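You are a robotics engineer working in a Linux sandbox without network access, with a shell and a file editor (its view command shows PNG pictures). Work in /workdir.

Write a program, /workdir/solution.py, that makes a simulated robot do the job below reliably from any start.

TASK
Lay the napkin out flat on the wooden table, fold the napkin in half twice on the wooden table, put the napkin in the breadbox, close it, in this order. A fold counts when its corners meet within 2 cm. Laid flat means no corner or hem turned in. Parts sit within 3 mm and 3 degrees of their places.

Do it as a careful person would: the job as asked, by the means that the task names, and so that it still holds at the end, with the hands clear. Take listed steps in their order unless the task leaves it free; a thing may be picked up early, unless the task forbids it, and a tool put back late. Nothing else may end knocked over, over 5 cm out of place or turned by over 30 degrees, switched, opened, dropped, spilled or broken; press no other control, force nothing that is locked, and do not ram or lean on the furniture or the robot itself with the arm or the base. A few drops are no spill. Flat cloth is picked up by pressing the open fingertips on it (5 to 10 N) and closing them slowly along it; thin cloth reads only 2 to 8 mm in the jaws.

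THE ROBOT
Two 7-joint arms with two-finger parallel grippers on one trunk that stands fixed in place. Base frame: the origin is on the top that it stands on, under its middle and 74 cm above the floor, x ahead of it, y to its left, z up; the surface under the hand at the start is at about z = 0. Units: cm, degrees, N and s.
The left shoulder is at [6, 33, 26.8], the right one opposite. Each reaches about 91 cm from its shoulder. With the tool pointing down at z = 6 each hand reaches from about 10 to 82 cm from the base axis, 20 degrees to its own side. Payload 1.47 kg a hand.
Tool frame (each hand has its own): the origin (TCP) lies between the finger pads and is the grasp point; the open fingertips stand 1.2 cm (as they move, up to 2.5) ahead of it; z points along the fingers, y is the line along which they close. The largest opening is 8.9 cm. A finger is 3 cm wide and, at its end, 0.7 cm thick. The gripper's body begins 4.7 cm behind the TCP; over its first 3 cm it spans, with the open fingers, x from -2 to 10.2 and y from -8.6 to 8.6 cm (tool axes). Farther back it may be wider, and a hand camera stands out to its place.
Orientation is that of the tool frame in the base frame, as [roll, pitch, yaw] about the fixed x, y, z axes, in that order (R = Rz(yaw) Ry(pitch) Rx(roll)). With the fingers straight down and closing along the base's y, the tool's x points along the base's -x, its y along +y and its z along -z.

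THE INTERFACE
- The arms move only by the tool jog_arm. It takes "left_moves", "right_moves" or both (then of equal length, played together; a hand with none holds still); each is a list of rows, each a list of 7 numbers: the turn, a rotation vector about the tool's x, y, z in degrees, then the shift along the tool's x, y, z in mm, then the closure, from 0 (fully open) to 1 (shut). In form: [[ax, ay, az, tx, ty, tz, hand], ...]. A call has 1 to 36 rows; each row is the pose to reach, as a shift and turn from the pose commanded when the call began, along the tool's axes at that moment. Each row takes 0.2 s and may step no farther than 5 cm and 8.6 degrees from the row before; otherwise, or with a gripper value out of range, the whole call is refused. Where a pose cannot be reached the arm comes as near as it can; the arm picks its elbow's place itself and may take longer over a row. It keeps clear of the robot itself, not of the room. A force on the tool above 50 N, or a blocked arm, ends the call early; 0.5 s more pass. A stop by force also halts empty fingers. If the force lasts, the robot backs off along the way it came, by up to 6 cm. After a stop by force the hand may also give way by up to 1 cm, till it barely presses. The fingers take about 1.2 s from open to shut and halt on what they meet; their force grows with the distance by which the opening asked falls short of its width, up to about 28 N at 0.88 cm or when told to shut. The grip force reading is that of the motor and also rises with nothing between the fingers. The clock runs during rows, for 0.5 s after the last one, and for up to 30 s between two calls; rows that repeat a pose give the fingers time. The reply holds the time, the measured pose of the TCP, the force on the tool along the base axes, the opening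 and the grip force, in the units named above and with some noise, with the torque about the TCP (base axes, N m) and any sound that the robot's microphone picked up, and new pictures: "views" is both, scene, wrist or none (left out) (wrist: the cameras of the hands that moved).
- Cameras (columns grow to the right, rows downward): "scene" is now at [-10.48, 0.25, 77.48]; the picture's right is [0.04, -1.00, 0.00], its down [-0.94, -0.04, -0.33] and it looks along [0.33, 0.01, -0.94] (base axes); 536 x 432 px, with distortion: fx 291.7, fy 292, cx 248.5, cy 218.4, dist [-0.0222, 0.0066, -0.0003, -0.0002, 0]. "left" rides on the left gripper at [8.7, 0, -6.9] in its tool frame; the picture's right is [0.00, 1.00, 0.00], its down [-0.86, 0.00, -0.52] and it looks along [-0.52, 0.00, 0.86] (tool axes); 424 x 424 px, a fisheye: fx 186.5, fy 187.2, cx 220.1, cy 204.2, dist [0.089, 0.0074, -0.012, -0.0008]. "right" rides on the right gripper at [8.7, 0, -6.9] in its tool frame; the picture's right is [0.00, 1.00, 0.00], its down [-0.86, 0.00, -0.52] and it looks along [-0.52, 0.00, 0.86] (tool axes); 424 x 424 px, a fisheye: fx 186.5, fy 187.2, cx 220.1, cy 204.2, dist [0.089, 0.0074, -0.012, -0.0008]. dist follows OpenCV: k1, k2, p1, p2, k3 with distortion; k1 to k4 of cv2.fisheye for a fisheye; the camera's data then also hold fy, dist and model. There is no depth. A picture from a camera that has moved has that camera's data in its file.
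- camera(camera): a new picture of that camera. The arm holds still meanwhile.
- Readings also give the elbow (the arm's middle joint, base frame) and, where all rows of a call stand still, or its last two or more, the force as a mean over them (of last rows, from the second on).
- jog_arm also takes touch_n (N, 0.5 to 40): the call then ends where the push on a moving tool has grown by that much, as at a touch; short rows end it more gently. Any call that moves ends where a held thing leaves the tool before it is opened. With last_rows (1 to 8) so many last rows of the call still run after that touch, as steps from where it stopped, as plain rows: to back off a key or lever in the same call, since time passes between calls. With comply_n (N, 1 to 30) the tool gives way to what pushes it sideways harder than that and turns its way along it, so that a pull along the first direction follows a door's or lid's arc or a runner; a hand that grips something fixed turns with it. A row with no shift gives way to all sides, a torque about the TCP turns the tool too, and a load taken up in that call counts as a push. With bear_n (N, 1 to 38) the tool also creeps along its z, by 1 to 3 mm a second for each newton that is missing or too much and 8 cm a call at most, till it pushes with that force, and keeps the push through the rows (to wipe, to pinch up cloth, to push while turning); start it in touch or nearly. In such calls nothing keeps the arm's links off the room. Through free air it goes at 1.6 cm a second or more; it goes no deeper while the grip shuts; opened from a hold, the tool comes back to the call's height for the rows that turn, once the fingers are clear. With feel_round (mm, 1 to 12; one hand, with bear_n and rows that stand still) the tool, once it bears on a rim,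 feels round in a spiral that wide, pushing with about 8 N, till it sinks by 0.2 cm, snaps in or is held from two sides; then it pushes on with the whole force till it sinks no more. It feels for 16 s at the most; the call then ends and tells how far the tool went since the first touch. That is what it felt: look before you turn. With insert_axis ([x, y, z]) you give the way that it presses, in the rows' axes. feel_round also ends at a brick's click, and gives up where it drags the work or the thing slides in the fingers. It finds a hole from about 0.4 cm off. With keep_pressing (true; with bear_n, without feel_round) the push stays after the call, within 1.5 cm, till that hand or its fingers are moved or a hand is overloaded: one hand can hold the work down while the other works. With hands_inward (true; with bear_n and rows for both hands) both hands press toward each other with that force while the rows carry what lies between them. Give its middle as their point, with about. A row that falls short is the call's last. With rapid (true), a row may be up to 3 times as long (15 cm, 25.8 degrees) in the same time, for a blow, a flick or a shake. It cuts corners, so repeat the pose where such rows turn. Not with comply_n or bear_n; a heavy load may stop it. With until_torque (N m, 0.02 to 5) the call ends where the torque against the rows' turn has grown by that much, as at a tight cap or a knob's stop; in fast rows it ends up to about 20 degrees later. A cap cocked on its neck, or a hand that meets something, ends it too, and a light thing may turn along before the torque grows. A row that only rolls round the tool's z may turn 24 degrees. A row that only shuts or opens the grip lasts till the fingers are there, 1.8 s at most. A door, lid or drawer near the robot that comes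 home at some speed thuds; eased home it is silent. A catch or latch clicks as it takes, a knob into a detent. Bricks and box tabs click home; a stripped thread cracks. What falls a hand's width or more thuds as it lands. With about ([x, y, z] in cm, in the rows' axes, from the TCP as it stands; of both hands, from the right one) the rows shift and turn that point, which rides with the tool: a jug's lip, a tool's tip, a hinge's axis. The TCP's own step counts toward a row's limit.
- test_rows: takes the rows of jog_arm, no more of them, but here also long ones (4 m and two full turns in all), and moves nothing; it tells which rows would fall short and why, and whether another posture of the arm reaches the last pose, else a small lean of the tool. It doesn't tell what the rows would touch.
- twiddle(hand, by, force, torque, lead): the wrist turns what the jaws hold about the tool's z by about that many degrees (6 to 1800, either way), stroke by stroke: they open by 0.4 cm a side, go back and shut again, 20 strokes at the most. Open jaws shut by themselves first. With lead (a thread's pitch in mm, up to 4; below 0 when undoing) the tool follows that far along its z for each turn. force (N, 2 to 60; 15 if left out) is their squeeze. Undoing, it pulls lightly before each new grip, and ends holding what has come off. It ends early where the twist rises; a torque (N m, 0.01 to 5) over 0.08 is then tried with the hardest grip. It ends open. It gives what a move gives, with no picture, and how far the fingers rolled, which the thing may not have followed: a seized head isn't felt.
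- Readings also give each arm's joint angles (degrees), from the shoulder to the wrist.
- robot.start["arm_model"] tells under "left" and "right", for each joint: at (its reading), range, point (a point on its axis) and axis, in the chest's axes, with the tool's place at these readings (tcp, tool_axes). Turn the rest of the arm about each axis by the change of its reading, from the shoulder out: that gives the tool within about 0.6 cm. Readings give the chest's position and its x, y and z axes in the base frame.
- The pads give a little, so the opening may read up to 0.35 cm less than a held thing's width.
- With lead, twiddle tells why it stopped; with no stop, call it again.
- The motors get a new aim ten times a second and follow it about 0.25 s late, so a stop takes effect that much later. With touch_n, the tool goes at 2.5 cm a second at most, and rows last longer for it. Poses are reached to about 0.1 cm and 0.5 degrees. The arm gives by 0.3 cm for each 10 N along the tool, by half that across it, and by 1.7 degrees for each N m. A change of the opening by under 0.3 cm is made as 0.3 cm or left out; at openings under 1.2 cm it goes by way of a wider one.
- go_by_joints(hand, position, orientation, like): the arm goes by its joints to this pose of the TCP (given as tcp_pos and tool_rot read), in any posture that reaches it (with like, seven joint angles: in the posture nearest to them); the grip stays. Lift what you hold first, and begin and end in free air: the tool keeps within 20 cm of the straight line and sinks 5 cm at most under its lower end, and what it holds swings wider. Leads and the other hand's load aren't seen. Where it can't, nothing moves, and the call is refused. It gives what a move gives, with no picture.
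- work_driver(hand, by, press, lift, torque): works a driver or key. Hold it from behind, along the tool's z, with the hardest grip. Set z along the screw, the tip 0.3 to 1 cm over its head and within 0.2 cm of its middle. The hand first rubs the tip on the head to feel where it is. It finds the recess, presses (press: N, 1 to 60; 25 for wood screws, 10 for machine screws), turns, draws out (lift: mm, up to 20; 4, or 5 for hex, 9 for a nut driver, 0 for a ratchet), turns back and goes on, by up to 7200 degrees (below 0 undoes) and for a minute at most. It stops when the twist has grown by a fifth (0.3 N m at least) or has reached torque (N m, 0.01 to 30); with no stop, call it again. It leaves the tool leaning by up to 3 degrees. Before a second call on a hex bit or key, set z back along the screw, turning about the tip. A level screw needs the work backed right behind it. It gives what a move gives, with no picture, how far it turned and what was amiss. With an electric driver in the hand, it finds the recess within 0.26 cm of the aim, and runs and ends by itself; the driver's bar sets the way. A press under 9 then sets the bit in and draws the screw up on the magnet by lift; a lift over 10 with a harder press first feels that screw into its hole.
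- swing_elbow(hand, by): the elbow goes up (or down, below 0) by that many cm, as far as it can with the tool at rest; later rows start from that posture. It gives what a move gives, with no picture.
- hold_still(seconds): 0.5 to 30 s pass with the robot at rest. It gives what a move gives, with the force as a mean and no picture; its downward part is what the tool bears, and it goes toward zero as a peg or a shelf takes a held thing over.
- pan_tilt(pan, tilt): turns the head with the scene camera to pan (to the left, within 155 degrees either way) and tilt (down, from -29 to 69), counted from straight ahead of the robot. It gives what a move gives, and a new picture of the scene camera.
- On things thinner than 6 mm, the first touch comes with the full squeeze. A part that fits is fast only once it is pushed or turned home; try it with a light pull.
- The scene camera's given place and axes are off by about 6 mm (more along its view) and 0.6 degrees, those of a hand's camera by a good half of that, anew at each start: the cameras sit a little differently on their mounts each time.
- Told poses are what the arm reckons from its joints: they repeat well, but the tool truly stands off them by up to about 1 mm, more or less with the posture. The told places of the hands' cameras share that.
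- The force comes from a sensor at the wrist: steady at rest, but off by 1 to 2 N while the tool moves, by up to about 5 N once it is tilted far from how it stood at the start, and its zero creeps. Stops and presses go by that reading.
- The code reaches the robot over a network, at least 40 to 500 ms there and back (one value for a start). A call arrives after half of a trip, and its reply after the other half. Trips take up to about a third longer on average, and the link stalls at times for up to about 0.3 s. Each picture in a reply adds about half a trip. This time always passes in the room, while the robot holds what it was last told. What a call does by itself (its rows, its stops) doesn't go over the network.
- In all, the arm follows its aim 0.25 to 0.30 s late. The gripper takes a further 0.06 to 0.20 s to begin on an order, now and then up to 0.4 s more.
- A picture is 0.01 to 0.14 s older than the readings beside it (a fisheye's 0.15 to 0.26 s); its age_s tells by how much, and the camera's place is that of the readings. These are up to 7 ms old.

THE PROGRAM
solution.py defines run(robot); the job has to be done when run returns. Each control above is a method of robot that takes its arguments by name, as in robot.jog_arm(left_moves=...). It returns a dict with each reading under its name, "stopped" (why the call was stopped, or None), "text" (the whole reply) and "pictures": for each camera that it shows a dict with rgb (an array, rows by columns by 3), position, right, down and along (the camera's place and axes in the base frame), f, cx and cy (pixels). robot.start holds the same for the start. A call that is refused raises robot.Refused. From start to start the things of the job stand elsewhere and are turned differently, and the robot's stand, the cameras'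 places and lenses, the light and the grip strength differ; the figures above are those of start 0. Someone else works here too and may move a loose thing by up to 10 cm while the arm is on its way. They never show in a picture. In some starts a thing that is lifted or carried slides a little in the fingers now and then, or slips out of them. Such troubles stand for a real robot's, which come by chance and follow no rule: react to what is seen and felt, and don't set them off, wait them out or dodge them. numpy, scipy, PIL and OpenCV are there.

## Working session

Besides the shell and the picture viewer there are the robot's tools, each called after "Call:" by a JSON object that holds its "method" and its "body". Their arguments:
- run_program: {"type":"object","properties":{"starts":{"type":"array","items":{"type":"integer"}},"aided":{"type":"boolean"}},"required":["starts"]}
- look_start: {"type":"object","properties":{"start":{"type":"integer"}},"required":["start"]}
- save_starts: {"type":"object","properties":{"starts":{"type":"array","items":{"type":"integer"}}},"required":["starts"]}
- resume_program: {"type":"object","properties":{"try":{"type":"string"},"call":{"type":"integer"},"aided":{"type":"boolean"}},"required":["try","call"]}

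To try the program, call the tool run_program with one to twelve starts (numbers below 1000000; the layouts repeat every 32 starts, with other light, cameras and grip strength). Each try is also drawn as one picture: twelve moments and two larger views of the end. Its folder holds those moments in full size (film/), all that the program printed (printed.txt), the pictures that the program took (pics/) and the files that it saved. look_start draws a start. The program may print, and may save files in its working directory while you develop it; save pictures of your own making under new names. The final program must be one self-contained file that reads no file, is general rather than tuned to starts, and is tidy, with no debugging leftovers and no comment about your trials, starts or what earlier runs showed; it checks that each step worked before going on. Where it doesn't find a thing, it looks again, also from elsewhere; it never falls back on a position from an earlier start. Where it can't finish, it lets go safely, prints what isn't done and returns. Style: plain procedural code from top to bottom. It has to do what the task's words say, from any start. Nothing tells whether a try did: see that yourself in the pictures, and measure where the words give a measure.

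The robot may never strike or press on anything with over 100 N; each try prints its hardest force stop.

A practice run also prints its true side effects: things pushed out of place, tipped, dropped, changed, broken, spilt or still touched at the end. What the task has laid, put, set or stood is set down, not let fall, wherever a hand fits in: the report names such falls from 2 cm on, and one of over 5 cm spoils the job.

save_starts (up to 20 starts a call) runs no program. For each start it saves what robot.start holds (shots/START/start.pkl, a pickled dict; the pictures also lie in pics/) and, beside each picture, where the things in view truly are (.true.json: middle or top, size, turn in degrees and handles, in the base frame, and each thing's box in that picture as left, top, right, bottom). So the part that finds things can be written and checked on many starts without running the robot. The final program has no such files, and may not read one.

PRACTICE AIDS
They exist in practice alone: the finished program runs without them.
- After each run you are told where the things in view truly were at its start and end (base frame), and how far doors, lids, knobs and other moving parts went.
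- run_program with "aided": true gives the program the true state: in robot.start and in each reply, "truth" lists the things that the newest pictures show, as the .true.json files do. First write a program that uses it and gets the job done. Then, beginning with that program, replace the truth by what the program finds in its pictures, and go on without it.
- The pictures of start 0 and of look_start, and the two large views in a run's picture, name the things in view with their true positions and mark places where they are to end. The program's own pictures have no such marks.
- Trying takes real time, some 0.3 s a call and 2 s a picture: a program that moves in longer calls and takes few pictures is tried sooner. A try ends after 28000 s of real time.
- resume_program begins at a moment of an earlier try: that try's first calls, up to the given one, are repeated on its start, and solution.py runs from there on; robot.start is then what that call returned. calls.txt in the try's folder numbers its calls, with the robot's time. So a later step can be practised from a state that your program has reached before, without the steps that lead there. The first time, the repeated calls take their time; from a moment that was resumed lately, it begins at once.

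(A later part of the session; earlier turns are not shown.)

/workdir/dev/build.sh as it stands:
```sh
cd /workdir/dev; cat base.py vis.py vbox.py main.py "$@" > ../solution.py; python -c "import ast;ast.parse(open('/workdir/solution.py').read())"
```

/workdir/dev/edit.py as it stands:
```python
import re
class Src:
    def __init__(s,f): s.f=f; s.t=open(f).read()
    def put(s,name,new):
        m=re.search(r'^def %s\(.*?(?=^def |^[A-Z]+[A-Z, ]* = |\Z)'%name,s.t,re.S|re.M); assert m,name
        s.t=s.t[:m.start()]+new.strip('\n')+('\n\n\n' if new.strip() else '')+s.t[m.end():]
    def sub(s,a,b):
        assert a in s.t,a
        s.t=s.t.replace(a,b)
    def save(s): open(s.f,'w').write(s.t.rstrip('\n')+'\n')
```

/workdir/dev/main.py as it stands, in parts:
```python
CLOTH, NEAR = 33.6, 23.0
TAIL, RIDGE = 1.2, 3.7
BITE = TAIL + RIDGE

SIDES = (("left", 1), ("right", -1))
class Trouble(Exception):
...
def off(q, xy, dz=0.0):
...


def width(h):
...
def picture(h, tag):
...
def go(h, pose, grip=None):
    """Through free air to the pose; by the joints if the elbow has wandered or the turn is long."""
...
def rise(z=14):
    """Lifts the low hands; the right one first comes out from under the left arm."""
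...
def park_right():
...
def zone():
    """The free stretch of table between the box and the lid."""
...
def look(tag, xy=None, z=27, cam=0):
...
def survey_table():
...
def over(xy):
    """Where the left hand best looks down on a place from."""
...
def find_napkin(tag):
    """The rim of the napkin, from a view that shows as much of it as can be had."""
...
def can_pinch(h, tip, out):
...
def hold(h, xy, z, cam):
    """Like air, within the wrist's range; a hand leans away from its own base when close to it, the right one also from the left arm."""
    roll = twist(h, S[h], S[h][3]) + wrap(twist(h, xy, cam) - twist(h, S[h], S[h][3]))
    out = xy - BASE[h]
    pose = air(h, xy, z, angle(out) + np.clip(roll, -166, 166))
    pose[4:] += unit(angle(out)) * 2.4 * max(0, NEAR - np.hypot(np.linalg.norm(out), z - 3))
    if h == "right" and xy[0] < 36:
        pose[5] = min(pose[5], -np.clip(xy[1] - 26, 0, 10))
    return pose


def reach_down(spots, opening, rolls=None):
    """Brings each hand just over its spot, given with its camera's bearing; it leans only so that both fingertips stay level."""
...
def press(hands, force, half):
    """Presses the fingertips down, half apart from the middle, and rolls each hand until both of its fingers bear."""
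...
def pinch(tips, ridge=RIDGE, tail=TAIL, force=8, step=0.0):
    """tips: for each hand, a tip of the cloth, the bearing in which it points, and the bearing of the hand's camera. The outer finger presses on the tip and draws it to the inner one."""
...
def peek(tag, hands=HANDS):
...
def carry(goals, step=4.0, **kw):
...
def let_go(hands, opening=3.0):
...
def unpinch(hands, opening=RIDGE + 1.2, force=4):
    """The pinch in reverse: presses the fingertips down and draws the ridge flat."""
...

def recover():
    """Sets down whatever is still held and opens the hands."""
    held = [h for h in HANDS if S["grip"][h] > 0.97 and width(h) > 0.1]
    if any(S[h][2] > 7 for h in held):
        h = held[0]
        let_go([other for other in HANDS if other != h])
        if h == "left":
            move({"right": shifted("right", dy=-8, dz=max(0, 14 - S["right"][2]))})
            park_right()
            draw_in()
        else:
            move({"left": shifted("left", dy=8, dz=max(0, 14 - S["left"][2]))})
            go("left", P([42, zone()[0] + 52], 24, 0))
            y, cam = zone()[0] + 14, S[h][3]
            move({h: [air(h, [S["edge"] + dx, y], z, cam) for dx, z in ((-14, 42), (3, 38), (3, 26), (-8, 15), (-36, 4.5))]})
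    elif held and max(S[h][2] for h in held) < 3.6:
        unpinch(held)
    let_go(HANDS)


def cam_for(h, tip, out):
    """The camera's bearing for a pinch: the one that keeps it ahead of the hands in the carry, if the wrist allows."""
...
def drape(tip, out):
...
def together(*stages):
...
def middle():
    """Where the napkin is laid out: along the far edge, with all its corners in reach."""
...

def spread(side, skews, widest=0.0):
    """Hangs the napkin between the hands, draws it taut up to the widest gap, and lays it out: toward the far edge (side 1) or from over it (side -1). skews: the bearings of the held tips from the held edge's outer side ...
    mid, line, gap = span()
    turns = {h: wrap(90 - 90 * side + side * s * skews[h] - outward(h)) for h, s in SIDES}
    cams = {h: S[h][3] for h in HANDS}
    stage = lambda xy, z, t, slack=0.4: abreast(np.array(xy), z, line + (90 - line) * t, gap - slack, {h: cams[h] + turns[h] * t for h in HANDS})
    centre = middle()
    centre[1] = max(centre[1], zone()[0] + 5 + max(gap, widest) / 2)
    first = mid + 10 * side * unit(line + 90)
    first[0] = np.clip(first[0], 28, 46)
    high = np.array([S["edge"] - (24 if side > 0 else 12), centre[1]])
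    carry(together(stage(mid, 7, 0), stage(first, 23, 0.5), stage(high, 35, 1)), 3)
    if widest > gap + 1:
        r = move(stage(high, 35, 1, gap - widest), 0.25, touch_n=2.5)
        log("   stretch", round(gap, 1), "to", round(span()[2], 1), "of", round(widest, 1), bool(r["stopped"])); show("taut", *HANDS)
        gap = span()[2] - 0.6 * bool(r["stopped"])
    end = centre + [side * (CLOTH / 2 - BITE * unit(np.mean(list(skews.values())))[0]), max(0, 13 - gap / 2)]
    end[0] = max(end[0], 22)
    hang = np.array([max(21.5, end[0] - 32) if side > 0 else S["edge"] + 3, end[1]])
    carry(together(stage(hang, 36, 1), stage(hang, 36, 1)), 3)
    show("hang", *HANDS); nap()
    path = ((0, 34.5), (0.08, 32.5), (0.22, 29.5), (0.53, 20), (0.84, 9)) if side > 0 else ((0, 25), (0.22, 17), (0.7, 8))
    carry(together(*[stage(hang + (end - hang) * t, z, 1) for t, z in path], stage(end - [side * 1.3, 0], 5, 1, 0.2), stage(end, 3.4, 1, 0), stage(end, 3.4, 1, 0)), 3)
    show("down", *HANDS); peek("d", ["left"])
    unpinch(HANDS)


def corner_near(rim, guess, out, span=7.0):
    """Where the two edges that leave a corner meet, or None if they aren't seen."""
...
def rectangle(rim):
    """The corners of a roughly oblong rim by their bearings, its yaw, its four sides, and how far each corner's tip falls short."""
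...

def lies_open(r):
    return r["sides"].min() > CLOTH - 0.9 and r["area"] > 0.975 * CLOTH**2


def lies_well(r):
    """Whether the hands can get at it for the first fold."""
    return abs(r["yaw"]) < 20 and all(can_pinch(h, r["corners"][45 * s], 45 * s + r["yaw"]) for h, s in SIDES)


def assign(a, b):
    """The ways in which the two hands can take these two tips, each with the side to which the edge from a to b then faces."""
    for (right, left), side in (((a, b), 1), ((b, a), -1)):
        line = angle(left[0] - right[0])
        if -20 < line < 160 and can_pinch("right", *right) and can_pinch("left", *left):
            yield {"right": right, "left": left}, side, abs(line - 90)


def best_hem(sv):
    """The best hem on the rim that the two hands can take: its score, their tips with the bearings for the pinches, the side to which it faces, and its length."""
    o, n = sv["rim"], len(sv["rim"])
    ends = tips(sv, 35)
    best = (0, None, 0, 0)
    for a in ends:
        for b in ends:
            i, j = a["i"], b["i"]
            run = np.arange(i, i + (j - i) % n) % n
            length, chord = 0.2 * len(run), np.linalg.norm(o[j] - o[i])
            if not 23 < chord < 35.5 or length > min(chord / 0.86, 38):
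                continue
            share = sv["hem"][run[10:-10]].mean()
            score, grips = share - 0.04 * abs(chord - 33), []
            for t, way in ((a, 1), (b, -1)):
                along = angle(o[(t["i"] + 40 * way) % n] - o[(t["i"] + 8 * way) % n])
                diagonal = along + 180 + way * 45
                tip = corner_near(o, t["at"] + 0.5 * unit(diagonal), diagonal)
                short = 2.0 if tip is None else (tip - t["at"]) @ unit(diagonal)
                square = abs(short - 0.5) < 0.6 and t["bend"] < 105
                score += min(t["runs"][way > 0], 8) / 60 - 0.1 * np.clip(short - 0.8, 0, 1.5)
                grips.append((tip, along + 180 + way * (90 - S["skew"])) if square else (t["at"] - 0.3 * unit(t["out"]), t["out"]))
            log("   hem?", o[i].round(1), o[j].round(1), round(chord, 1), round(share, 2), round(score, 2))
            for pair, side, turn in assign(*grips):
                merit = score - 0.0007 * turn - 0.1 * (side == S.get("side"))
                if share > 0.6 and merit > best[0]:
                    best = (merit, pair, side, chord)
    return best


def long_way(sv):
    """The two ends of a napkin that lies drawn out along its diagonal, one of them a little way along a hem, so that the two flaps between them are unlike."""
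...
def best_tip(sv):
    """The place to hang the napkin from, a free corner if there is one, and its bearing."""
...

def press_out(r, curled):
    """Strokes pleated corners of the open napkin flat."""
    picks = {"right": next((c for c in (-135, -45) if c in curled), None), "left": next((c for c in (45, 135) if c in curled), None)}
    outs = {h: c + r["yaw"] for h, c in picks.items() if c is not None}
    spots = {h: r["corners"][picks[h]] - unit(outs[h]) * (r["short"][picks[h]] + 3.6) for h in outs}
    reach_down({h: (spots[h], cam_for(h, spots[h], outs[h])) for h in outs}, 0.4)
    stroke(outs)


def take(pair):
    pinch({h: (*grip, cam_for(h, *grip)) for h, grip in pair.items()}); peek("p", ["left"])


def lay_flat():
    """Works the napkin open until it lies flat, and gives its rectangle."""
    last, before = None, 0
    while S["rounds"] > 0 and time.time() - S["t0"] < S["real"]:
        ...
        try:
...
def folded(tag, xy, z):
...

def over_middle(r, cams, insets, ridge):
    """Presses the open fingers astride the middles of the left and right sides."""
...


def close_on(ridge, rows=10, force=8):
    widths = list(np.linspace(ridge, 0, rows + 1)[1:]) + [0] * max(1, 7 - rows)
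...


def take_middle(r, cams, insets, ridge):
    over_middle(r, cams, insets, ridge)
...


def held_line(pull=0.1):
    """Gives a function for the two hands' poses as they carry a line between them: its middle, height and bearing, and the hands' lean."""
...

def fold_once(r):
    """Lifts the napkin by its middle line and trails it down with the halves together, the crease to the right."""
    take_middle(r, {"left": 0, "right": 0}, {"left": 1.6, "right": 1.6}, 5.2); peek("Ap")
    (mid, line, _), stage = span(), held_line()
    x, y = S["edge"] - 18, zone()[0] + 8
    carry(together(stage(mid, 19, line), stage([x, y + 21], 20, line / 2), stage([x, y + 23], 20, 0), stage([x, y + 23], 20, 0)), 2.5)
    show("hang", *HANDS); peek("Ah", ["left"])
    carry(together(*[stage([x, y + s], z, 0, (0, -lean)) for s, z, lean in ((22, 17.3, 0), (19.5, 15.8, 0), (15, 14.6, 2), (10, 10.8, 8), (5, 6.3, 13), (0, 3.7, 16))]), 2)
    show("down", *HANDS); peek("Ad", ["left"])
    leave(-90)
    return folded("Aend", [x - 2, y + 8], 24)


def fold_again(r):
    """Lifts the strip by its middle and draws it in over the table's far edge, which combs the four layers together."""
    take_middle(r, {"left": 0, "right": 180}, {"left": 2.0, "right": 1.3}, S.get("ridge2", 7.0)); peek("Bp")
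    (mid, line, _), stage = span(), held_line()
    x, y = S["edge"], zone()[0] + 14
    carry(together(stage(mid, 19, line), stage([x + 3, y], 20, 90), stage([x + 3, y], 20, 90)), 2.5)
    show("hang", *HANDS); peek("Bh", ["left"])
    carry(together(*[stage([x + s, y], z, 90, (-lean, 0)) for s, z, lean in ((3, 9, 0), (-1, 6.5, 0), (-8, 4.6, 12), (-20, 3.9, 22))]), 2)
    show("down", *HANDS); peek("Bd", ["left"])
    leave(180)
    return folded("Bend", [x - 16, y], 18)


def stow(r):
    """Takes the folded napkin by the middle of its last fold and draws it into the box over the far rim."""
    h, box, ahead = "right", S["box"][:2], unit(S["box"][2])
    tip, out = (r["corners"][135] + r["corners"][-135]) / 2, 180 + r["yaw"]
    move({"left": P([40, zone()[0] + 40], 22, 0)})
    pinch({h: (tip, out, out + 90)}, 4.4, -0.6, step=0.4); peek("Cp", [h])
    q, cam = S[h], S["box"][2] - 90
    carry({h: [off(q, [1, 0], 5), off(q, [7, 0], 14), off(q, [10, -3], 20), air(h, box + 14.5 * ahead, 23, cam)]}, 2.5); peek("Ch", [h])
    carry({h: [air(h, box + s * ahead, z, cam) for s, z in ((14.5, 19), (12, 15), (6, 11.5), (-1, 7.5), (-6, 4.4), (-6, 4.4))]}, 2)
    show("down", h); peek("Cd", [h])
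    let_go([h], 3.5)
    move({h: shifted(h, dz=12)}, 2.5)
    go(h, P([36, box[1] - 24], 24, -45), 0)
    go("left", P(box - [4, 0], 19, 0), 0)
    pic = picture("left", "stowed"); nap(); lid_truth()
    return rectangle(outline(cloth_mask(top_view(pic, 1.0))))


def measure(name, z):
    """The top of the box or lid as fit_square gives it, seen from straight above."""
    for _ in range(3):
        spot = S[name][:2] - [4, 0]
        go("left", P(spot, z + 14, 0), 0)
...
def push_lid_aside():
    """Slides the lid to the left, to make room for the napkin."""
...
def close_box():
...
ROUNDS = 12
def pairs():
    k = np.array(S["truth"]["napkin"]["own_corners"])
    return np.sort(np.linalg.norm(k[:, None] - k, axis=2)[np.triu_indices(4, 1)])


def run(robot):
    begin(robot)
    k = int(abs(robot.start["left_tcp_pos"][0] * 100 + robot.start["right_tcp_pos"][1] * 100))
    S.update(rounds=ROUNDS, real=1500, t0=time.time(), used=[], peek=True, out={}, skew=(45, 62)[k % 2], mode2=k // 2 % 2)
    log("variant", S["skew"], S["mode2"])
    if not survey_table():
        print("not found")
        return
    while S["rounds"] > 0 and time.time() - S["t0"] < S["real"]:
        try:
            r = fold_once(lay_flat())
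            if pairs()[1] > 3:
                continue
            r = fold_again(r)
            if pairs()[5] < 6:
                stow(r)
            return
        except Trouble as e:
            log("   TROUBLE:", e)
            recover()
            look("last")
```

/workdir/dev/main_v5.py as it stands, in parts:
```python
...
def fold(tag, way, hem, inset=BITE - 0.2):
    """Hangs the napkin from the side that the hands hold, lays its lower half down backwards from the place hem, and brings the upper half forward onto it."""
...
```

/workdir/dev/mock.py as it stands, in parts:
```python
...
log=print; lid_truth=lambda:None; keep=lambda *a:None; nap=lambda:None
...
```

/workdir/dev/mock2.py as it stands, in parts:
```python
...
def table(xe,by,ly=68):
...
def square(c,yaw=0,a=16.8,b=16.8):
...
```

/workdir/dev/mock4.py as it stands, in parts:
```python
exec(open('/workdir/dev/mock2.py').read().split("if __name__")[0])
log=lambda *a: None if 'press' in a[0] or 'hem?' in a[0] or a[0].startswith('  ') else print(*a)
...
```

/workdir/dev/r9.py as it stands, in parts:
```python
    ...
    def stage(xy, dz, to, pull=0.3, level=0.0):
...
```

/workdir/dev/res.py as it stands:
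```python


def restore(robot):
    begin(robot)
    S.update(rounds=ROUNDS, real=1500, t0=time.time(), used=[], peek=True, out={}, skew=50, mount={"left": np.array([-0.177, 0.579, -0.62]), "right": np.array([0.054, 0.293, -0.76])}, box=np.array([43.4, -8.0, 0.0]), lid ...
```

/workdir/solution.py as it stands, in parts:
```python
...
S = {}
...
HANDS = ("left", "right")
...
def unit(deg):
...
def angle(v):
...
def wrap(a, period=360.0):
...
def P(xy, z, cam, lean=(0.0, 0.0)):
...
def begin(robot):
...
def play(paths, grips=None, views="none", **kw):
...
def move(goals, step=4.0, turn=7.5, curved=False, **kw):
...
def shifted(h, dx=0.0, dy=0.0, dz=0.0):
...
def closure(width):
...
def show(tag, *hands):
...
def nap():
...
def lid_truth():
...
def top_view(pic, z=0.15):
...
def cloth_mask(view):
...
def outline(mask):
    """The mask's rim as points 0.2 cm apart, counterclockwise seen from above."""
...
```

```bash
cd /workdir/dev; cp main.py main_v6.py; cat > /tmp/ed1.py <<'EOF'
from edit import Src
s=Src('main.py')
s.sub('''TAIL, RIDGE = 1.2, 3.7
''','''TAIL, RIDGE, SKEW = 1.2, 3.7, 50
''')
s.sub('S["skew"]','SKEW')
s.put('stroke','')
s.put('press_out','')
s.put('span','''
def line_of(right, left):
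    return 90 + wrap(angle(left[:2] - right[:2]) - 90)


def span():
    """The middle between the hands, the bearing from the right one to the left one, and their distance."""
    return (S["left"][:2] + S["right"][:2]) / 2, line_of(S["right"], S["left"]), np.linalg.norm(S["left"][:2] - S["right"][:2])
''')
s.sub('''        line = angle(left[0] - right[0])
        if -20 < line < 160 and''','''        line = line_of(right[0], left[0])
        if -20 < line < 197 and''')
s.sub('''merit = score - 0.0007 * turn - 0.1 * (side == S.get("side"))''','''merit = score - 0.0007 * turn - 0.06 * side - 0.08 * (side == S.get("side"))''')
s.put('lies_open','''
def nearly_open(r):
    return 31 < r["sides"].min() and r["sides"].max() < 37 and r["area"] > 1020


def lies_open(r):
    return r["sides"].min() > CLOTH - 0.9 and r["area"] > 0.975 * CLOTH**2 and r["dent"] < 1.3
''')
s.put('lies_well','''
def lies_well(r):
    """Whether the hands can get at it for the first fold."""
    c = r["corners"]
    return abs(r["yaw"]) < 15 and all(can_pinch(h, c[out * s], out * s + r["yaw"]) for h, s in SIDES for out in (45, 135))


def inspect(r):
    """The rectangle again, with each corner looked at closely from straight above."""
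    corners, short = {}, {}
    for c in (135, 45, -45, -135):
        out = c + r["yaw"]
        go("left", P(r["corners"][c] - 8 * unit(out), 12, out), 0)
        rim, corner = outline(cloth_mask(top_view(picture("left", f"c{c}"), 0.1))), r["corners"][c]
        for _ in range(2):
            corner = None if corner is None else corner_near(rim, corner, out, 8)
        if corner is None:
            corners[c], short[c] = r["corners"][c], 9.0
        else:
            corners[c], short[c] = corner, ((corner - rim[np.linalg.norm(rim - corner, axis=1) < 6]) @ unit(out)).min()
    log("   close", {k: v.round(1).tolist() for k, v in corners.items()}, "short", np.round(list(short.values()), 2), "diag", np.round([np.linalg.norm(corners[c] - corners[c - 180]) for c in (45, 135)], 2)); nap()
    return {**r, "corners": corners, "short": short}


def square_up(r):
    """Pulls the shorter diagonal till both are alike, or the folds' corners would pass each other by; tells whether it had to."""
    c = r["corners"]
    (least, a), (most, _) = sorted((np.linalg.norm(c[a] - c[a - 180]), a) for a in (45, 135))
    if most - least < 0.8:
        return False
    outs = {"left": angle(c[a] - c[a - 180]), "right": angle(c[a - 180] - c[a])}
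    spots = {h: c[end] - 4.5 * unit(outs[h]) for h, end in (("left", a), ("right", a - 180))}
    reach_down({h: (spots[h], cam_for(h, spots[h], outs[h])) for h in HANDS}, 0.4)
    play({h: [S[h]] * 5 for h in HANDS}, bear_n=4)
    pull = np.linspace(0, (most - least) / 4 + 0.25, 7)[[1, 2, 3, 4, 5, 6, 6, 6]]
    play({h: [off(S[h], unit(outs[h]) * t) for t in pull] for h in HANDS}, bear_n=4)
    show("pulled", *HANDS)
    move({h: shifted(h, dz=6) for h in HANDS}, 2.5)
    return True


def open_hem(r, turned):
    """The hem by which to draw an open napkin in. The table's edge combs the two trailing corners out, so the right hem is taken when that brings a turned-in corner round toward them."""
    faces = (-90, 180) if -135 in turned or (135 in turned and -45 not in turned) else (180, -90)
    for face in faces:
        pair = {}
        for h, s in SIDES:
            c = wrap(face - 45 * s)
            pair[h] = (r["corners"][c] - unit(c + r["yaw"]) * r["short"][c] * (c in turned), face + r["yaw"] - s * SKEW)
        if all(can_pinch(h, *pair[h]) for h in HANDS) and line_of(pair["right"][0], pair["left"][0]) < 197:
            return pair
''')
s.put('take','''
def take(pair):
    pinch({h: (*grip, cam_for(h, *grip)) for h, grip in pair.items()}); peek("p", ["left"])
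''')
s.put('lay_flat','''
def lay_flat(last=None):
    """Works the napkin open until it lies flat and square, and gives its rectangle."""
    before, pulls = 0, 0
    while S["rounds"] > 0 and time.time() - S["t0"] < S["real"]:
        S["rounds"] -= 1
        try:
            if zone()[1] < middle()[1] + 20 and (last or zone()[1] - zone()[0] < 46):
                push_lid_aside()
            sv = find_napkin("u%02d" % (ROUNDS - S["rounds"]))
            r = rectangle(sv["rim"])
            turned = [c for c, short in r["short"].items() if short > 1.4]
            if lies_open(r) and lies_well(r) and not turned:
                r = inspect(r)
                turned = [c for c, short in r["short"].items() if short > 0.7]
                if not turned:
                    if pulls == 2 or not square_up(r):
                        return r
                    pulls += 1
                    continue
            merit, hem, side, chord = best_hem(sv)
            ends = long_way(sv) if last == "drape" else None
            pair = open_hem(r, turned) if nearly_open(r) else None
            if pair:
                log("-> open", turned, pair)
                last, before, pulls, S["side"] = "spread", 0, 0, -1
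                take(pair)
                spread(-1, SKEW)
            elif hem and r["area"] > 340 and (last or r["area"] > 450) and merit > (0.58 if ends else 0.45) and (last != "spread" or r["area"] > min(before + 40, 950)):
                log("-> spread", round(merit, 2), side, hem)
                last, before, S["side"] = "spread", r["area"], side
                take(hem)
                spread(side, SKEW, (chord < 32) * (CLOTH - 2 * BITE * unit(SKEW)[1]))
            elif ends:
                log("-> long way", ends)
                last, S["side"] = "long", 0
                take(ends)
                spread(-1, 90, min(span()[2] + 5, 38))
            else:
                tip, out = best_tip(sv)
                log("-> drape", tip.round(1), round(out))
                last = "drape"
                drape(tip, out)
        except Trouble as e:
            log("   TROUBLE:", e)
            before = 0
            recover()
    raise Trouble("the napkin would not lie flat")
''')
s.sub('def spread(side, skews, widest=0.0):','def spread(side, skew, widest=0.0):')
s.sub("skews: the bearings of the held tips","skew: the bearing of the held tips")
s.sub('side * s * skews[h]','side * s * skew')
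s.sub('unit(np.mean(list(skews.values())))[0]','unit(skew)[0]')
s.sub('''def recover():
    """Sets down whatever is still held and opens the hands."""
''','''def recover():
    """Sets down whatever is still held and opens the hands."""
    try:
        set_down()
    except Trouble:
        pass
    let_go(HANDS)


def set_down():
''')
s.sub('''        unpinch(held)
    let_go(HANDS)
''','''        unpinch(held)
''')
s.put('over_middle','''
def over_middle(r, face, cams, opening, shift=0.0):
    """Presses the open fingers astride the middles of two opposite sides, the left hand on the one that faces this way."""
    ends = {h: (r["corners"][wrap(f + 45)] + r["corners"][wrap(f - 45)]) / 2 for h, f in (("left", face), ("right", face + 180))}
    line = angle(ends["left"] - ends["right"])
    spots = {h: ends[h] - 1.7 * s * unit(line) + shift * unit(line + 90) for h, s in SIDES}
    log("   spots", spots, round(line, 1))
    reach_down({h: (spots[h], line + cams[h]) for h in HANDS}, opening)
    press(HANDS, 8, opening / 2 + 0.35)
''')
s.put('close_on','''
def gather(start, end, rows):
    """Closes both hands' pressed fingers along the cloth."""
    widths = list(np.linspace(start, end, rows)[1:]) + [end]
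    play({h: [S[h]] * rows for h in HANDS}, grips={h: [closure(w) for w in widths] for h in HANDS}, bear_n=8)
    show("ridge", *HANDS)
    if any(width(h) < 0.1 for h in HANDS):
        raise Trouble("a pinch came up empty")
''')
s.put('take_middle','')
s.put('leave','''
def leave(way, reach):
    """Lets go of a crease and draws the hands off it this way, laying it over."""
    let_go(HANDS, 1.8)
    move({h: [off(S[h], reach * t * unit(way), z) for t, z in ((0.45, 0.5), (1, 1.4), (1.05, 7))] for h in HANDS}, 1.5)


def state(tag):
    if S.get("peek"):
        picture("left", tag)
        if "truth" in S:
            k = np.array(S["truth"]["napkin"]["own_corners"])
            log("  ==", tag, "call", S["n"], "w", width("left"), width("right"), "k0", k[0], "rel0", (k[1:] - k[0]).round(1).tolist(), "top", S["truth"]["napkin"]["top_z"], "max", pairs()[5].round(1))
''')
s.put('fold_once','''
def fold_once(r):
    """Lifts the napkin by its middle line and draws it in over the table's far edge, which combs the halves together."""
    over_middle(r, 90, {"left": 0, "right": 0}, 5.2)
    gather(5.2, 0, 11); state("Ap")
    (mid, line, _), stage = span(), held_line(0.3)
    x, y = S["edge"], zone()[0] + 19.5
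    carry(together(stage(mid, 19, line), stage([x + 3, y], 20, 90), stage([x + 3, y], 20, 90)), 2.5); state("Ah")
    carry(together(*[stage([x + s, y], z, 90) for s, z in ((3, 9), (-1, 6.5), (-8, 4.4), (-17, 3.4))]), 2); state("Ad")
    leave(180, 4)
    return folded("Aend", [x - 14, y], 24)
''')
s.put('fold_again','''
def fold_again(r):
    """Gathers the strip's middle into a ridge so tall that the layers bend together, lifts it and trails it down toward the box."""
    over_middle(r, 0, {"left": 0, "right": 180}, 5.6)
    gather(5.6, 3.0, 6)
    play({h: [shifted(h, dz=0.3), shifted(h, dz=0.9)] for h in HANDS}, grips=dict.fromkeys(HANDS, closure(3.4)))
    let_go(HANDS, 8.6)
    press(HANDS, 8, 4.6); state("Bg")
    gather(8.6, 0, 18); state("Bp")
    (mid, line, _), stage = span(), held_line(0.3)
    x, y = S["box"][0], max(zone()[0] + 9, min(mid[1] - 12, 10))
    carry(together(stage(mid, 15.5, line), stage([x, y + 16], 16.5, 0), stage([x, y + 16], 16.5, 0)), 2.5); state("Bh")
    carry(together(*[stage([x, y + s], z, 0) for s, z in ((16, 14.8), (14, 13.4), (10.5, 11.8), (7, 8.8), (3.2, 5.2), (0, 3.3))]), 2); state("Bd")
    leave(-90, 5.5)
    return folded("Bend", [x - 4, y + 2], 18)
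''')
s.put('stow','''
def stow(r):
    """Takes the folded napkin by the very edge of its last fold and draws it into the box over the left rim."""
    ends = {"left": r["corners"][-45], "right": r["corners"][-135]}
    line, opening = angle(ends["left"] - ends["right"]), 2.4
    inward = unit(line + 90)
    reach_down({h: (ends[h] - 1.7 * s * unit(line) - 0.2 * inward, line + 90 - 90 * s) for h, s in SIDES}, opening, dict.fromkeys(HANDS, -7 * inward))
    play({h: [S[h]] * 6 for h in HANDS}, bear_n=6)
    widths = [2.0, 1.6, 1.2, 0.8, 0.4, 0, 0, 0]
    play({h: [off(S[h], inward * (opening - w) * 0.45) for w in widths] for h in HANDS}, grips={h: [closure(w) for w in widths] for h in HANDS}, bear_n=6); state("Cp")
    (mid, line, _), stage = span(), held_line(0.2)
    box, yaw = S["box"][:2], S["box"][2]
    left = unit(yaw + 90)
    carry(together(stage(mid - 0.3 * left, 5.5, line), stage(box + 14.5 * left, 8.5, yaw), stage(box + 10 * left, 8.7, yaw)), 2); state("Cr")
    carry(together(*[stage(box + s * left, z, yaw, lean * left) for s, z, lean in ((4, 7, 4), (-3, 4.6, 10), (-8, 3.5, 12), (-8, 3.5, 12))]), 2); state("Cd")
    let_go(HANDS, 1.8)
    move({h: shifted(h, dy=1.5, dz=12) for h in HANDS}, 2.5)
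    go("right", P([36, box[1] - 24], 24, -45), 0)
    go("left", P(box - [4, 0], 19, 0), 0)
    pic = picture("left", "Cend"); nap(); lid_truth()
    return rectangle(outline(cloth_mask(top_view(pic, 1.0))))
''')
s.put('run','''
def run(robot):
    begin(robot)
    S.update(rounds=ROUNDS, real=2000, t0=time.time(), used=[], peek=True, out={})
    if not survey_table():
        print("not found")
        return
    job()


def job():
    while S["rounds"] > 0 and time.time() - S["t0"] < S["real"]:
        try:
            r = fold_once(lay_flat())
            if not (15 < r["sides"].min() and np.sort(r["sides"])[1] < 19.5 and np.sort(r["sides"])[2] > 31):
                continue
            r = fold_again(r)
            if r["sides"].max() < 21.5:
                stow(r)
                close_box()
            return
        except Trouble as e:
            log("   TROUBLE:", e)
            recover()
            look("last")
''')
s.sub('''    k = np.array(S["truth"]["napkin"]["own_corners"])
    return np.sort(''','''    k = np.array(S["truth"]["napkin"]["own_corners"])
    return np.sort(''')
s.save()
EOF
PYTHONPATH=. python /tmp/ed1.py; cat > r14.py <<'EOF'


def run(robot):
    restore(robot)
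    job()
EOF
sh build.sh res.py r14.py; python -c "
import ast;ast.parse(open('../solution.py').read())"; python -m pyflakes ../solution.py 2>/dev/null | head; cat mock.py | head -60
```

```text
exec(open('/workdir/dev/tools.py').read()); exec(open('/workdir/dev/main.py').read())
log=print; lid_truth=lambda:None; keep=lambda *a:None; nap=lambda:None
class Mock:
    class Refused(Exception): pass
    def __init__(s):
        s.p={'left':np.array([34.3,43.6,34.]),'right':np.array([38.5,7,33.])}; s.R={h:np.diag([-1.,1,-1]) for h in HANDS}; s.w={h:8.88 for h in HANDS}; s.t=0
        s.tw={h:twist(h,s.p[h],179.9) for h in HANDS}; s.pic=None; s.start=s.rep()
    def rep(s):
        r={'time_s':round(s.t,1),'stopped':None,'text':'','pictures':{h:s.pic for h in HANDS}}
        for h in HANDS:
            r[h+'_tcp_pos']=s.p[h].tolist(); r[h+'_tool_rot']=Rot.from_matrix(s.R[h]).as_euler('xyz',degrees=True).tolist(); r[h+'_grip_width']=max(s.w[h],0.2); r[h+'_grip_force']=0; r[h+'_force']=[0,0,0]; r[h+'_moment']=[0,0,0]
            r[h+'_joint angles']=[0,0,0,0,0,0,s.tw[h]*(1 if h=='left' else -1)]
        return r
    def track(s,h):
        s.tw[h]+=wrap(twist(h,s.p[h],angle(s.R[h][:2,0]))-s.tw[h])
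        if abs(s.tw[h])>165: print('  !!twist',h,round(s.tw[h]),s.p[h].round(1))
        r=np.linalg.norm(s.p[h][:2]-BASE[h])
        if r<23 or r>77: print('  !!radius',h,r.round(1),s.p[h].round(1))
    def jog_arm(s,left_moves=None,right_moves=None,**kw):
        for h,rows in (('left',left_moves),('right',right_moves)):
            if rows is None: continue
            assert len(rows)<=36
            if len(rows)==36: print('  (36 rows)')
            p0,R0=s.p[h].copy(),s.R[h].copy()
            for r in rows:
                p=p0+R0@np.array(r[3:6])/10; R=R0@Rot.from_rotvec(r[:3],degrees=True).as_matrix()
                assert np.linalg.norm(p-s.p[h])<=5 and np.degrees(Rot.from_matrix(s.R[h].T@R).magnitude())<=8.6,(h,p,s.p[h],np.degrees(Rot.from_matrix(s.R[h].T@R).magnitude()))
                assert 0<=r[6]<=1
                s.p[h],s.R[h],s.w[h]=p,R,8.88*(1-r[6]); s.track(h)
            n=len(rows)
        s.t+=0.2*n+0.7
        return s.rep()
    def go_by_joints(s,hand,position,orientation,like):
        s.p[hand]=np.array(position); s.R[hand]=Rot.from_euler('xyz',orientation,degrees=True).as_matrix(); s.tw[hand]=twist(hand,s.p[hand],angle(s.R[hand][:2,0])); s.t+=3
        return s.rep()
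    def camera(s,camera): return s.rep()
    def hold_still(s,seconds): return s.rep()
m=Mock(); begin(m)
L=lambda f: pickle.load(open(sorted(glob.glob('/workdir/runs/'+f))[0],'rb'))
m.pic=L('014_start0/k*_zone.pkl')['pic']; S['box']=np.array([38.3,-14,0])
S['rounds'],S['used']=7,[]
print(survey_table())
def rim(f):
    d=L(f); m.pic=d['pic']; tr=d['truth']
    S['box']=np.r_[tr['breadbox']['centre'][:2],0]; S['lid']=np.r_[tr['breadbox lid']['centre'][:2],0]; S['edge']=S['box'][0]+16
    print('=====',f,S['box'],S['lid'])
    return find_napkin('x')
if __name__=='__main__':
    for s in (0,1,5,8):
        sv=rim(f'006_start{s}/k*_heap.pkl'); t=best_tip(sv); print(t); drape(*t)
    sv=rim('006_start8/k*_laid1.pkl'); t=best_tip(sv); print(t); drape(*t)
    for f in ('006_start8/k*_flat.pkl','006_start5/k*_flat.pkl','006_start18/k*_flat.pkl','010_start8/k*_Bflat.pkl'):
        sv=rim(f); spread(*best_hem(sv))
    r=rectangle(rim('011_start8/k*_Aflat.pkl')['rim']); m.pic=L('012_start8/k*_Bflat.pkl')['pic']
    press_out(r,[-135,45]); r=fold_once(r); r=fold_again(r); r['corners']={45:np.array([45,25.]),135:np.array([28.5,25]),-135:np.array([28.5,8.]),-45:np.array([45,8.])}; stow(r)
```

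```bash
cd /workdir/dev; cat > mock5.py <<'EOF'
exec(open('/workdir/dev/mock2.py').read().split("if __name__")[0])
log=lambda *a: None if 'press' in a[0] or 'hem?' in a[0] or a[0].startswith('  ') else print(*a)
S.update(out={})
for xe,by in ((54.3,-14),(59.3,-9),(59.3,-19),(54.3,-9)):
    table(xe,by); rise(); park_right()
    r=square(middle(),0,17.1,17.1); print(lies_well(r))
    for t in ([-135],[]):
        p=open_hem(r,t); print(p); take(p); spread(-1,SKEW); rise(); park_right()
    for c in (45,135):
        q=square(middle(),0,17.1,17.1); q['corners'][c]=q['corners'][c]-1.5*unit(c); print(square_up(q)); rise(); park_right()
    try: inspect(r)
    except Exception as e: print('insp',repr(e))
    fold_once(r); fold_again(square([xe-12,by+12+19.5],0,8.6,17.1)); stow(square([xe-16,by+12+14],0,8.6,8.6))
EOF
python mock5.py 2>&1 | cut -c1-200 | grep -v "36 rows" | head -120
```

```text
======= 54.3 -14 [36.5 33. ]
True
{'left': (array([19.68284271, 16.18284271]), -140), 'right': (array([53.6, 15.9]), -40)}
   pinch ([23.0, 19.0, 3.0, -50.0, 2.0, -2.0], -11) ([50.0, 19.0, 3.0, 50.0, 0.0, 0.0], 0)
   hang ([57.0, 46.0, 36.0, -140.0, -0.0, 0.0], -154) ([57.0, 20.0, 36.0, -40.0, -21.0, -22.0], -86)
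  !!twist left -166 [33.2 46.1  8. ]
  !!twist left -165 [30.9 46.2  7.3]
  !!twist left -165 [28.7 46.2  6.5]
  !!twist left -165 [26.4 46.2  5.8]
  !!twist left -166 [24.1 46.2  5. ]
  !!twist left -166 [22.8 46.3  3.4]
  !!twist left -166 [22.8 46.3  3.4]
   down ([23.0, 46.0, 3.0, -128.0, 3.0, 2.0], -166) ([23.0, 20.0, 3.0, -40.0, -0.0, -0.0], -112)
  !!twist left -166 [22.8 46.3  3.4]
  !!twist left -166 [22.8 46.3  3.4]
  !!twist left -166 [22.8 46.3  3.4]
  !!twist left -166 [22.8 46.3  3.4]
  !!twist left -166 [22.8 46.3  3.4]
  !!twist left -166 [22.8 46.3  3.4]
  !!twist left -167 [22.6 46.5  3.4]
  !!twist left -167 [22.4 46.7  3.4]
  !!twist left -168 [22.2 46.9  3.4]
  !!twist left -169 [21.9 47.1  3.4]
  !!twist left -170 [21.7 47.2  3.4]
  !!twist left -171 [21.5 47.4  3.4]
  !!twist left -171 [21.3 47.6  3.4]
  !!twist left -172 [21.  47.8  3.4]
  !!twist left -172 [21.  47.8  3.4]
   unpinched ([21.0, 48.0, 3.0, -128.0, 3.0, 2.0], -172) ([21.0, 18.0, 3.0, -40.0, -0.0, -0.0], -113)
  !!twist left -172 [21.  47.8  5.7]
  !!twist left -172 [21.  47.8  7.9]
  !!twist left -172 [21.  47.8 10.2]
  !!twist left -172 [21.  47.8 12.4]
{'left': (array([19.4, 50.1]), 130), 'right': (array([19.4, 15.9]), 230)}
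   pinch ([22.0, 46.0, 3.0, 40.0, 3.0, 3.0], 1) ([22.0, 20.0, 3.0, -40.0, -0.0, -0.0], -113)
   hang ([57.0, 46.0, 36.0, 40.0, -0.0, -0.0], 25) ([57.0, 20.0, 36.0, -40.0, -21.0, -21.0], -86)
   down ([23.0, 46.0, 3.0, 40.0, 3.0, 2.0], 1) ([23.0, 20.0, 3.0, -40.0, -0.0, -0.0], -112)
   unpinched ([21.0, 48.0, 3.0, 40.0, 3.0, 2.0], -5) ([21.0, 18.0, 3.0, -40.0, -0.0, -0.0], -113)
   pulled ([50.0, 46.0, 3.0, -45.0, 0.0, 0.0], -62) ([22.0, 19.0, 3.0, -45.0, -0.0, -0.0], -118)
True
   pulled ([23.0, 46.0, 3.0, 45.0, 2.0, 2.0], 7) ([51.0, 19.0, 3.0, 45.0, 0.0, 0.0], -4)
True
   ridge ([36.0, 48.0, 3.0, 90.0, -0.0, 0.0], 63) ([37.0, 18.0, 3.0, 90.0, -0.0, -0.0], 31)
   ridge ([49.0, 18.0, 3.0, -0.0, 8.0, -0.0], 20) ([35.0, 18.0, 3.0, 180.0, -0.0, -0.0], 120)
   ridge ([49.0, 18.0, 4.0, 0.0, 8.0, -0.0], 20) ([35.0, 18.0, 4.0, 180.0, -0.0, -0.0], 120)
======= 59.3 -9 [41.5 25. ]
True
{'left': (array([24.68284271,  8.18284271]), -140), 'right': (array([58.6,  7.9]), -40)}
   pinch ([28.0, 11.0, 3.0, -50.0, -0.0, -0.0], -6) ([55.0, 11.0, 3.0, 50.0, -0.0, -0.0], 8)
   hang ([62.0, 38.0, 36.0, -140.0, -0.0, -0.0], -145) ([62.0, 12.0, 36.0, -40.0, -21.0, -17.0], -80)
   down ([28.0, 38.0, 3.0, -140.0, 1.0, 0.0], -154) ([28.0, 12.0, 3.0, -40.0, -0.0, -0.0], -104)
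   unpinched ([26.0, 40.0, 3.0, -140.0, 1.0, 0.0], -159) ([26.0, 10.0, 3.0, -40.0, -0.0, -0.0], -105)
{'left': (array([24.4, 42.1]), 130), 'right': (array([24.4,  7.9]), 230)}
   pinch ([27.0, 38.0, 3.0, 40.0, 3.0, 3.0], 26) ([27.0, 12.0, 3.0, -40.0, -0.0, -0.0], -104)
   hang ([62.0, 38.0, 36.0, 40.0, 0.0, 0.0], 35) ([62.0, 12.0, 36.0, -40.0, -21.0, -17.0], -80)
   down ([28.0, 38.0, 3.0, 40.0, 1.0, 0.0], 26) ([28.0, 12.0, 3.0, -40.0, -0.0, -0.0], -104)
   unpinched ([26.0, 40.0, 3.0, 40.0, 1.0, 0.0], 20) ([26.0, 10.0, 3.0, -40.0, -0.0, -0.0], -105)
   pulled ([55.0, 38.0, 3.0, -45.0, 0.0, 0.0], -51) ([27.0, 11.0, 3.0, -45.0, -0.0, -0.0], -109)
True
   pulled ([28.0, 38.0, 3.0, 45.0, -0.0, -0.0], 32) ([56.0, 11.0, 3.0, 45.0, -0.0, -0.0], 4)
True
   ridge ([42.0, 40.0, 3.0, 90.0, -0.0, 0.0], 78) ([41.0, 10.0, 3.0, 90.0, 0.0, 0.0], 40)
   ridge ([54.0, 22.0, 3.0, -0.0, 8.0, 0.0], 12) ([40.0, 22.0, 3.0, 180.0, -0.0, -0.0], 122)
   ridge ([54.0, 22.0, 4.0, -0.0, 8.0, 0.0], 12) ([40.0, 22.0, 4.0, 180.0, -0.0, -0.0], 122)
======= 59.3 -19 [41.5 25. ]
True
{'left': (array([24.68284271,  8.18284271]), -140), 'right': (array([58.6,  7.9]), -40)}
   pinch ([28.0, 11.0, 3.0, -50.0, 0.0, 0.0], -6) ([55.0, 11.0, 3.0, 50.0, 0.0, 0.0], 8)
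   hang ([62.0, 38.0, 36.0, -140.0, -0.0, -0.0], -145) ([62.0, 12.0, 36.0, -40.0, -21.0, -17.0], -80)
   down ([28.0, 38.0, 3.0, -140.0, 1.0, 0.0], -154) ([28.0, 12.0, 3.0, -40.0, -0.0, -0.0], -104)
   unpinched ([26.0, 40.0, 3.0, -140.0, 1.0, 0.0], -159) ([26.0, 10.0, 3.0, -40.0, -0.0, -0.0], -105)
{'left': (array([24.4, 42.1]), 130), 'right': (array([24.4,  7.9]), 230)}
   pinch ([27.0, 38.0, 3.0, 40.0, 3.0, 3.0], 26) ([27.0, 12.0, 3.0, -40.0, 0.0, 0.0], -104)
   hang ([62.0, 38.0, 36.0, 40.0, -0.0, -0.0], 35) ([62.0, 12.0, 36.0, -40.0, -21.0, -17.0], -80)
   down ([28.0, 38.0, 3.0, 40.0, 1.0, 0.0], 26) ([28.0, 12.0, 3.0, -40.0, -0.0, -0.0], -104)
   unpinched ([26.0, 40.0, 3.0, 40.0, 1.0, 0.0], 20) ([26.0, 10.0, 3.0, -40.0, -0.0, -0.0], -105)
   pulled ([55.0, 38.0, 3.0, -45.0, 0.0, 0.0], -51) ([27.0, 11.0, 3.0, -45.0, -0.0, -0.0], -109)
True
   pulled ([28.0, 38.0, 3.0, 45.0, 0.0, 0.0], 32) ([56.0, 11.0, 3.0, 45.0, -0.0, -0.0], 4)
True
   ridge ([42.0, 40.0, 3.0, 90.0, -0.0, 0.0], 78) ([42.0, 10.0, 3.0, 90.0, -0.0, -0.0], 40)
   ridge ([54.0, 12.0, 3.0, 0.0, 8.0, 0.0], 23) ([40.0, 12.0, 3.0, 180.0, -0.0, -0.0], 127)
   ridge ([54.0, 12.0, 4.0, 0.0, 8.0, 0.0], 23) ([40.0, 12.0, 4.0, 180.0, -0.0, -0.0], 127)
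  !!twist right 166 [ 36.3 -27.    3.5]
  !!twist right 166 [ 36.3 -27.    3.5]
  !!twist right 166 [ 36.3 -27.    3.5]
  !!twist right 166 [ 36.3 -26.7   5.9]
======= 54.3 -9 [36.5 33. ]
True
{'left': (array([19.68284271, 16.18284271]), -140), 'right': (array([53.6, 15.9]), -40)}
   pinch ([23.0, 19.0, 3.0, -50.0, 2.0, -2.0], -11) ([50.0, 19.0, 3.0, 50.0, 0.0, -0.0], 0)
   hang ([57.0, 46.0, 36.0, -140.0, 0.0, -0.0], -154) ([57.0, 20.0, 36.0, -40.0, -21.0, -22.0], -86)
  !!twist left -166 [33.2 46.1  8. ]
  !!twist left -165 [30.9 46.2  7.3]
  !!twist left -165 [28.7 46.2  6.5]
  !!twist left -165 [26.4 46.2  5.8]
  !!twist left -166 [24.1 46.2  5. ]
  !!twist left -166 [22.8 46.3  3.4]
  !!twist left -166 [22.8 46.3  3.4]
   down ([23.0, 46.0, 3.0, -128.0, 3.0, 2.0], -166) ([23.0, 20.0, 3.0, -40.0, -0.0, -0.0], -112)
  !!twist left -166 [22.8 46.3  3.4]
  !!twist left -166 [22.8 46.3  3.4]
  !!twist left -166 [22.8 46.3  3.4]
  !!twist left -166 [22.8 46.3  3.4]
  !!twist left -166 [22.8 46.3  3.4]
  !!twist left -166 [22.8 46.3  3.4]
  !!twist left -167 [22.6 46.5  3.4]
  !!twist left -167 [22.4 46.7  3.4]
  !!twist left -168 [22.2 46.9  3.4]
  !!twist left -169 [21.9 47.1  3.4]
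  !!twist left -170 [21.7 47.2  3.4]
  !!twist left -171 [21.5 47.4  3.4]
  !!twist left -171 [21.3 47.6  3.4]
  !!twist left -172 [21.  47.8  3.4]
  !!twist left -172 [21.  47.8  3.4]
   unpinched ([21.0, 48.0, 3.0, -128.0, 3.0, 2.0], -172) ([21.0, 18.0, 3.0, -40.0, -0.0, -0.0], -113)
  !!twist left -172 [21.  47.8  5.7]
  !!twist left -172 [21.  47.8  7.9]
  !!twist left -172 [21.  47.8 10.2]
  !!twist left -172 [21.  47.8 12.4]
```

```bash
cd /workdir/dev; sed -i 's/np.clip(roll, -166, 166)/np.clip(roll, -162, 162)/' main.py; sh build.sh res.py r14.py
```

```text
(no output)
```

Call:
{"method": "resume_program", "body": {"try": "035_start8", "call": 158, "aided": true}}

```text
start 8: the program ran to its end; ended at 774 s after 215 calls; force stops 0; side effects: none; picture: runs/046_start8/film.png
truly, at the start (base frame, cm): napkin middle [15.6, 60.9, 1.7], its own corners [[13.1, 63.4, 0.1], [19.9, 69.5, 0.8], [25.3, 55.9, 0.1], [6.4, 52.1, 0.1]], 29% lying open; wooden table top [20.3, 21.0, 0.0], turned -90.0 degrees; breadbox inside top [43.3, -9.0, 0.6], turned 90.0 degrees; breadbox lid middle [44.3, 63.0, 2.1], turned 90.0 degrees; breadbox middle [43.3, -9.0, 2.5], turned 90.0 degrees
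truly, at the end (base frame, cm): napkin middle [41.5, 24.0, 0.1], its own corners [[25.2, 41.1, 0.1], [57.2, 40.0, 0.9], [58.4, 7.2, 0.8], [24.1, 6.9, 0.3]], 97% lying open; wooden table top [20.3, 21.0, 0.0], turned -90.0 degrees; breadbox inside top [43.3, -9.0, 0.6], turned 90.0 degrees; breadbox lid middle [44.3, 63.0, 2.1], turned 90.0 degrees; breadbox middle [43.3, -9.0, 2.5], turned 90.0 degrees
```

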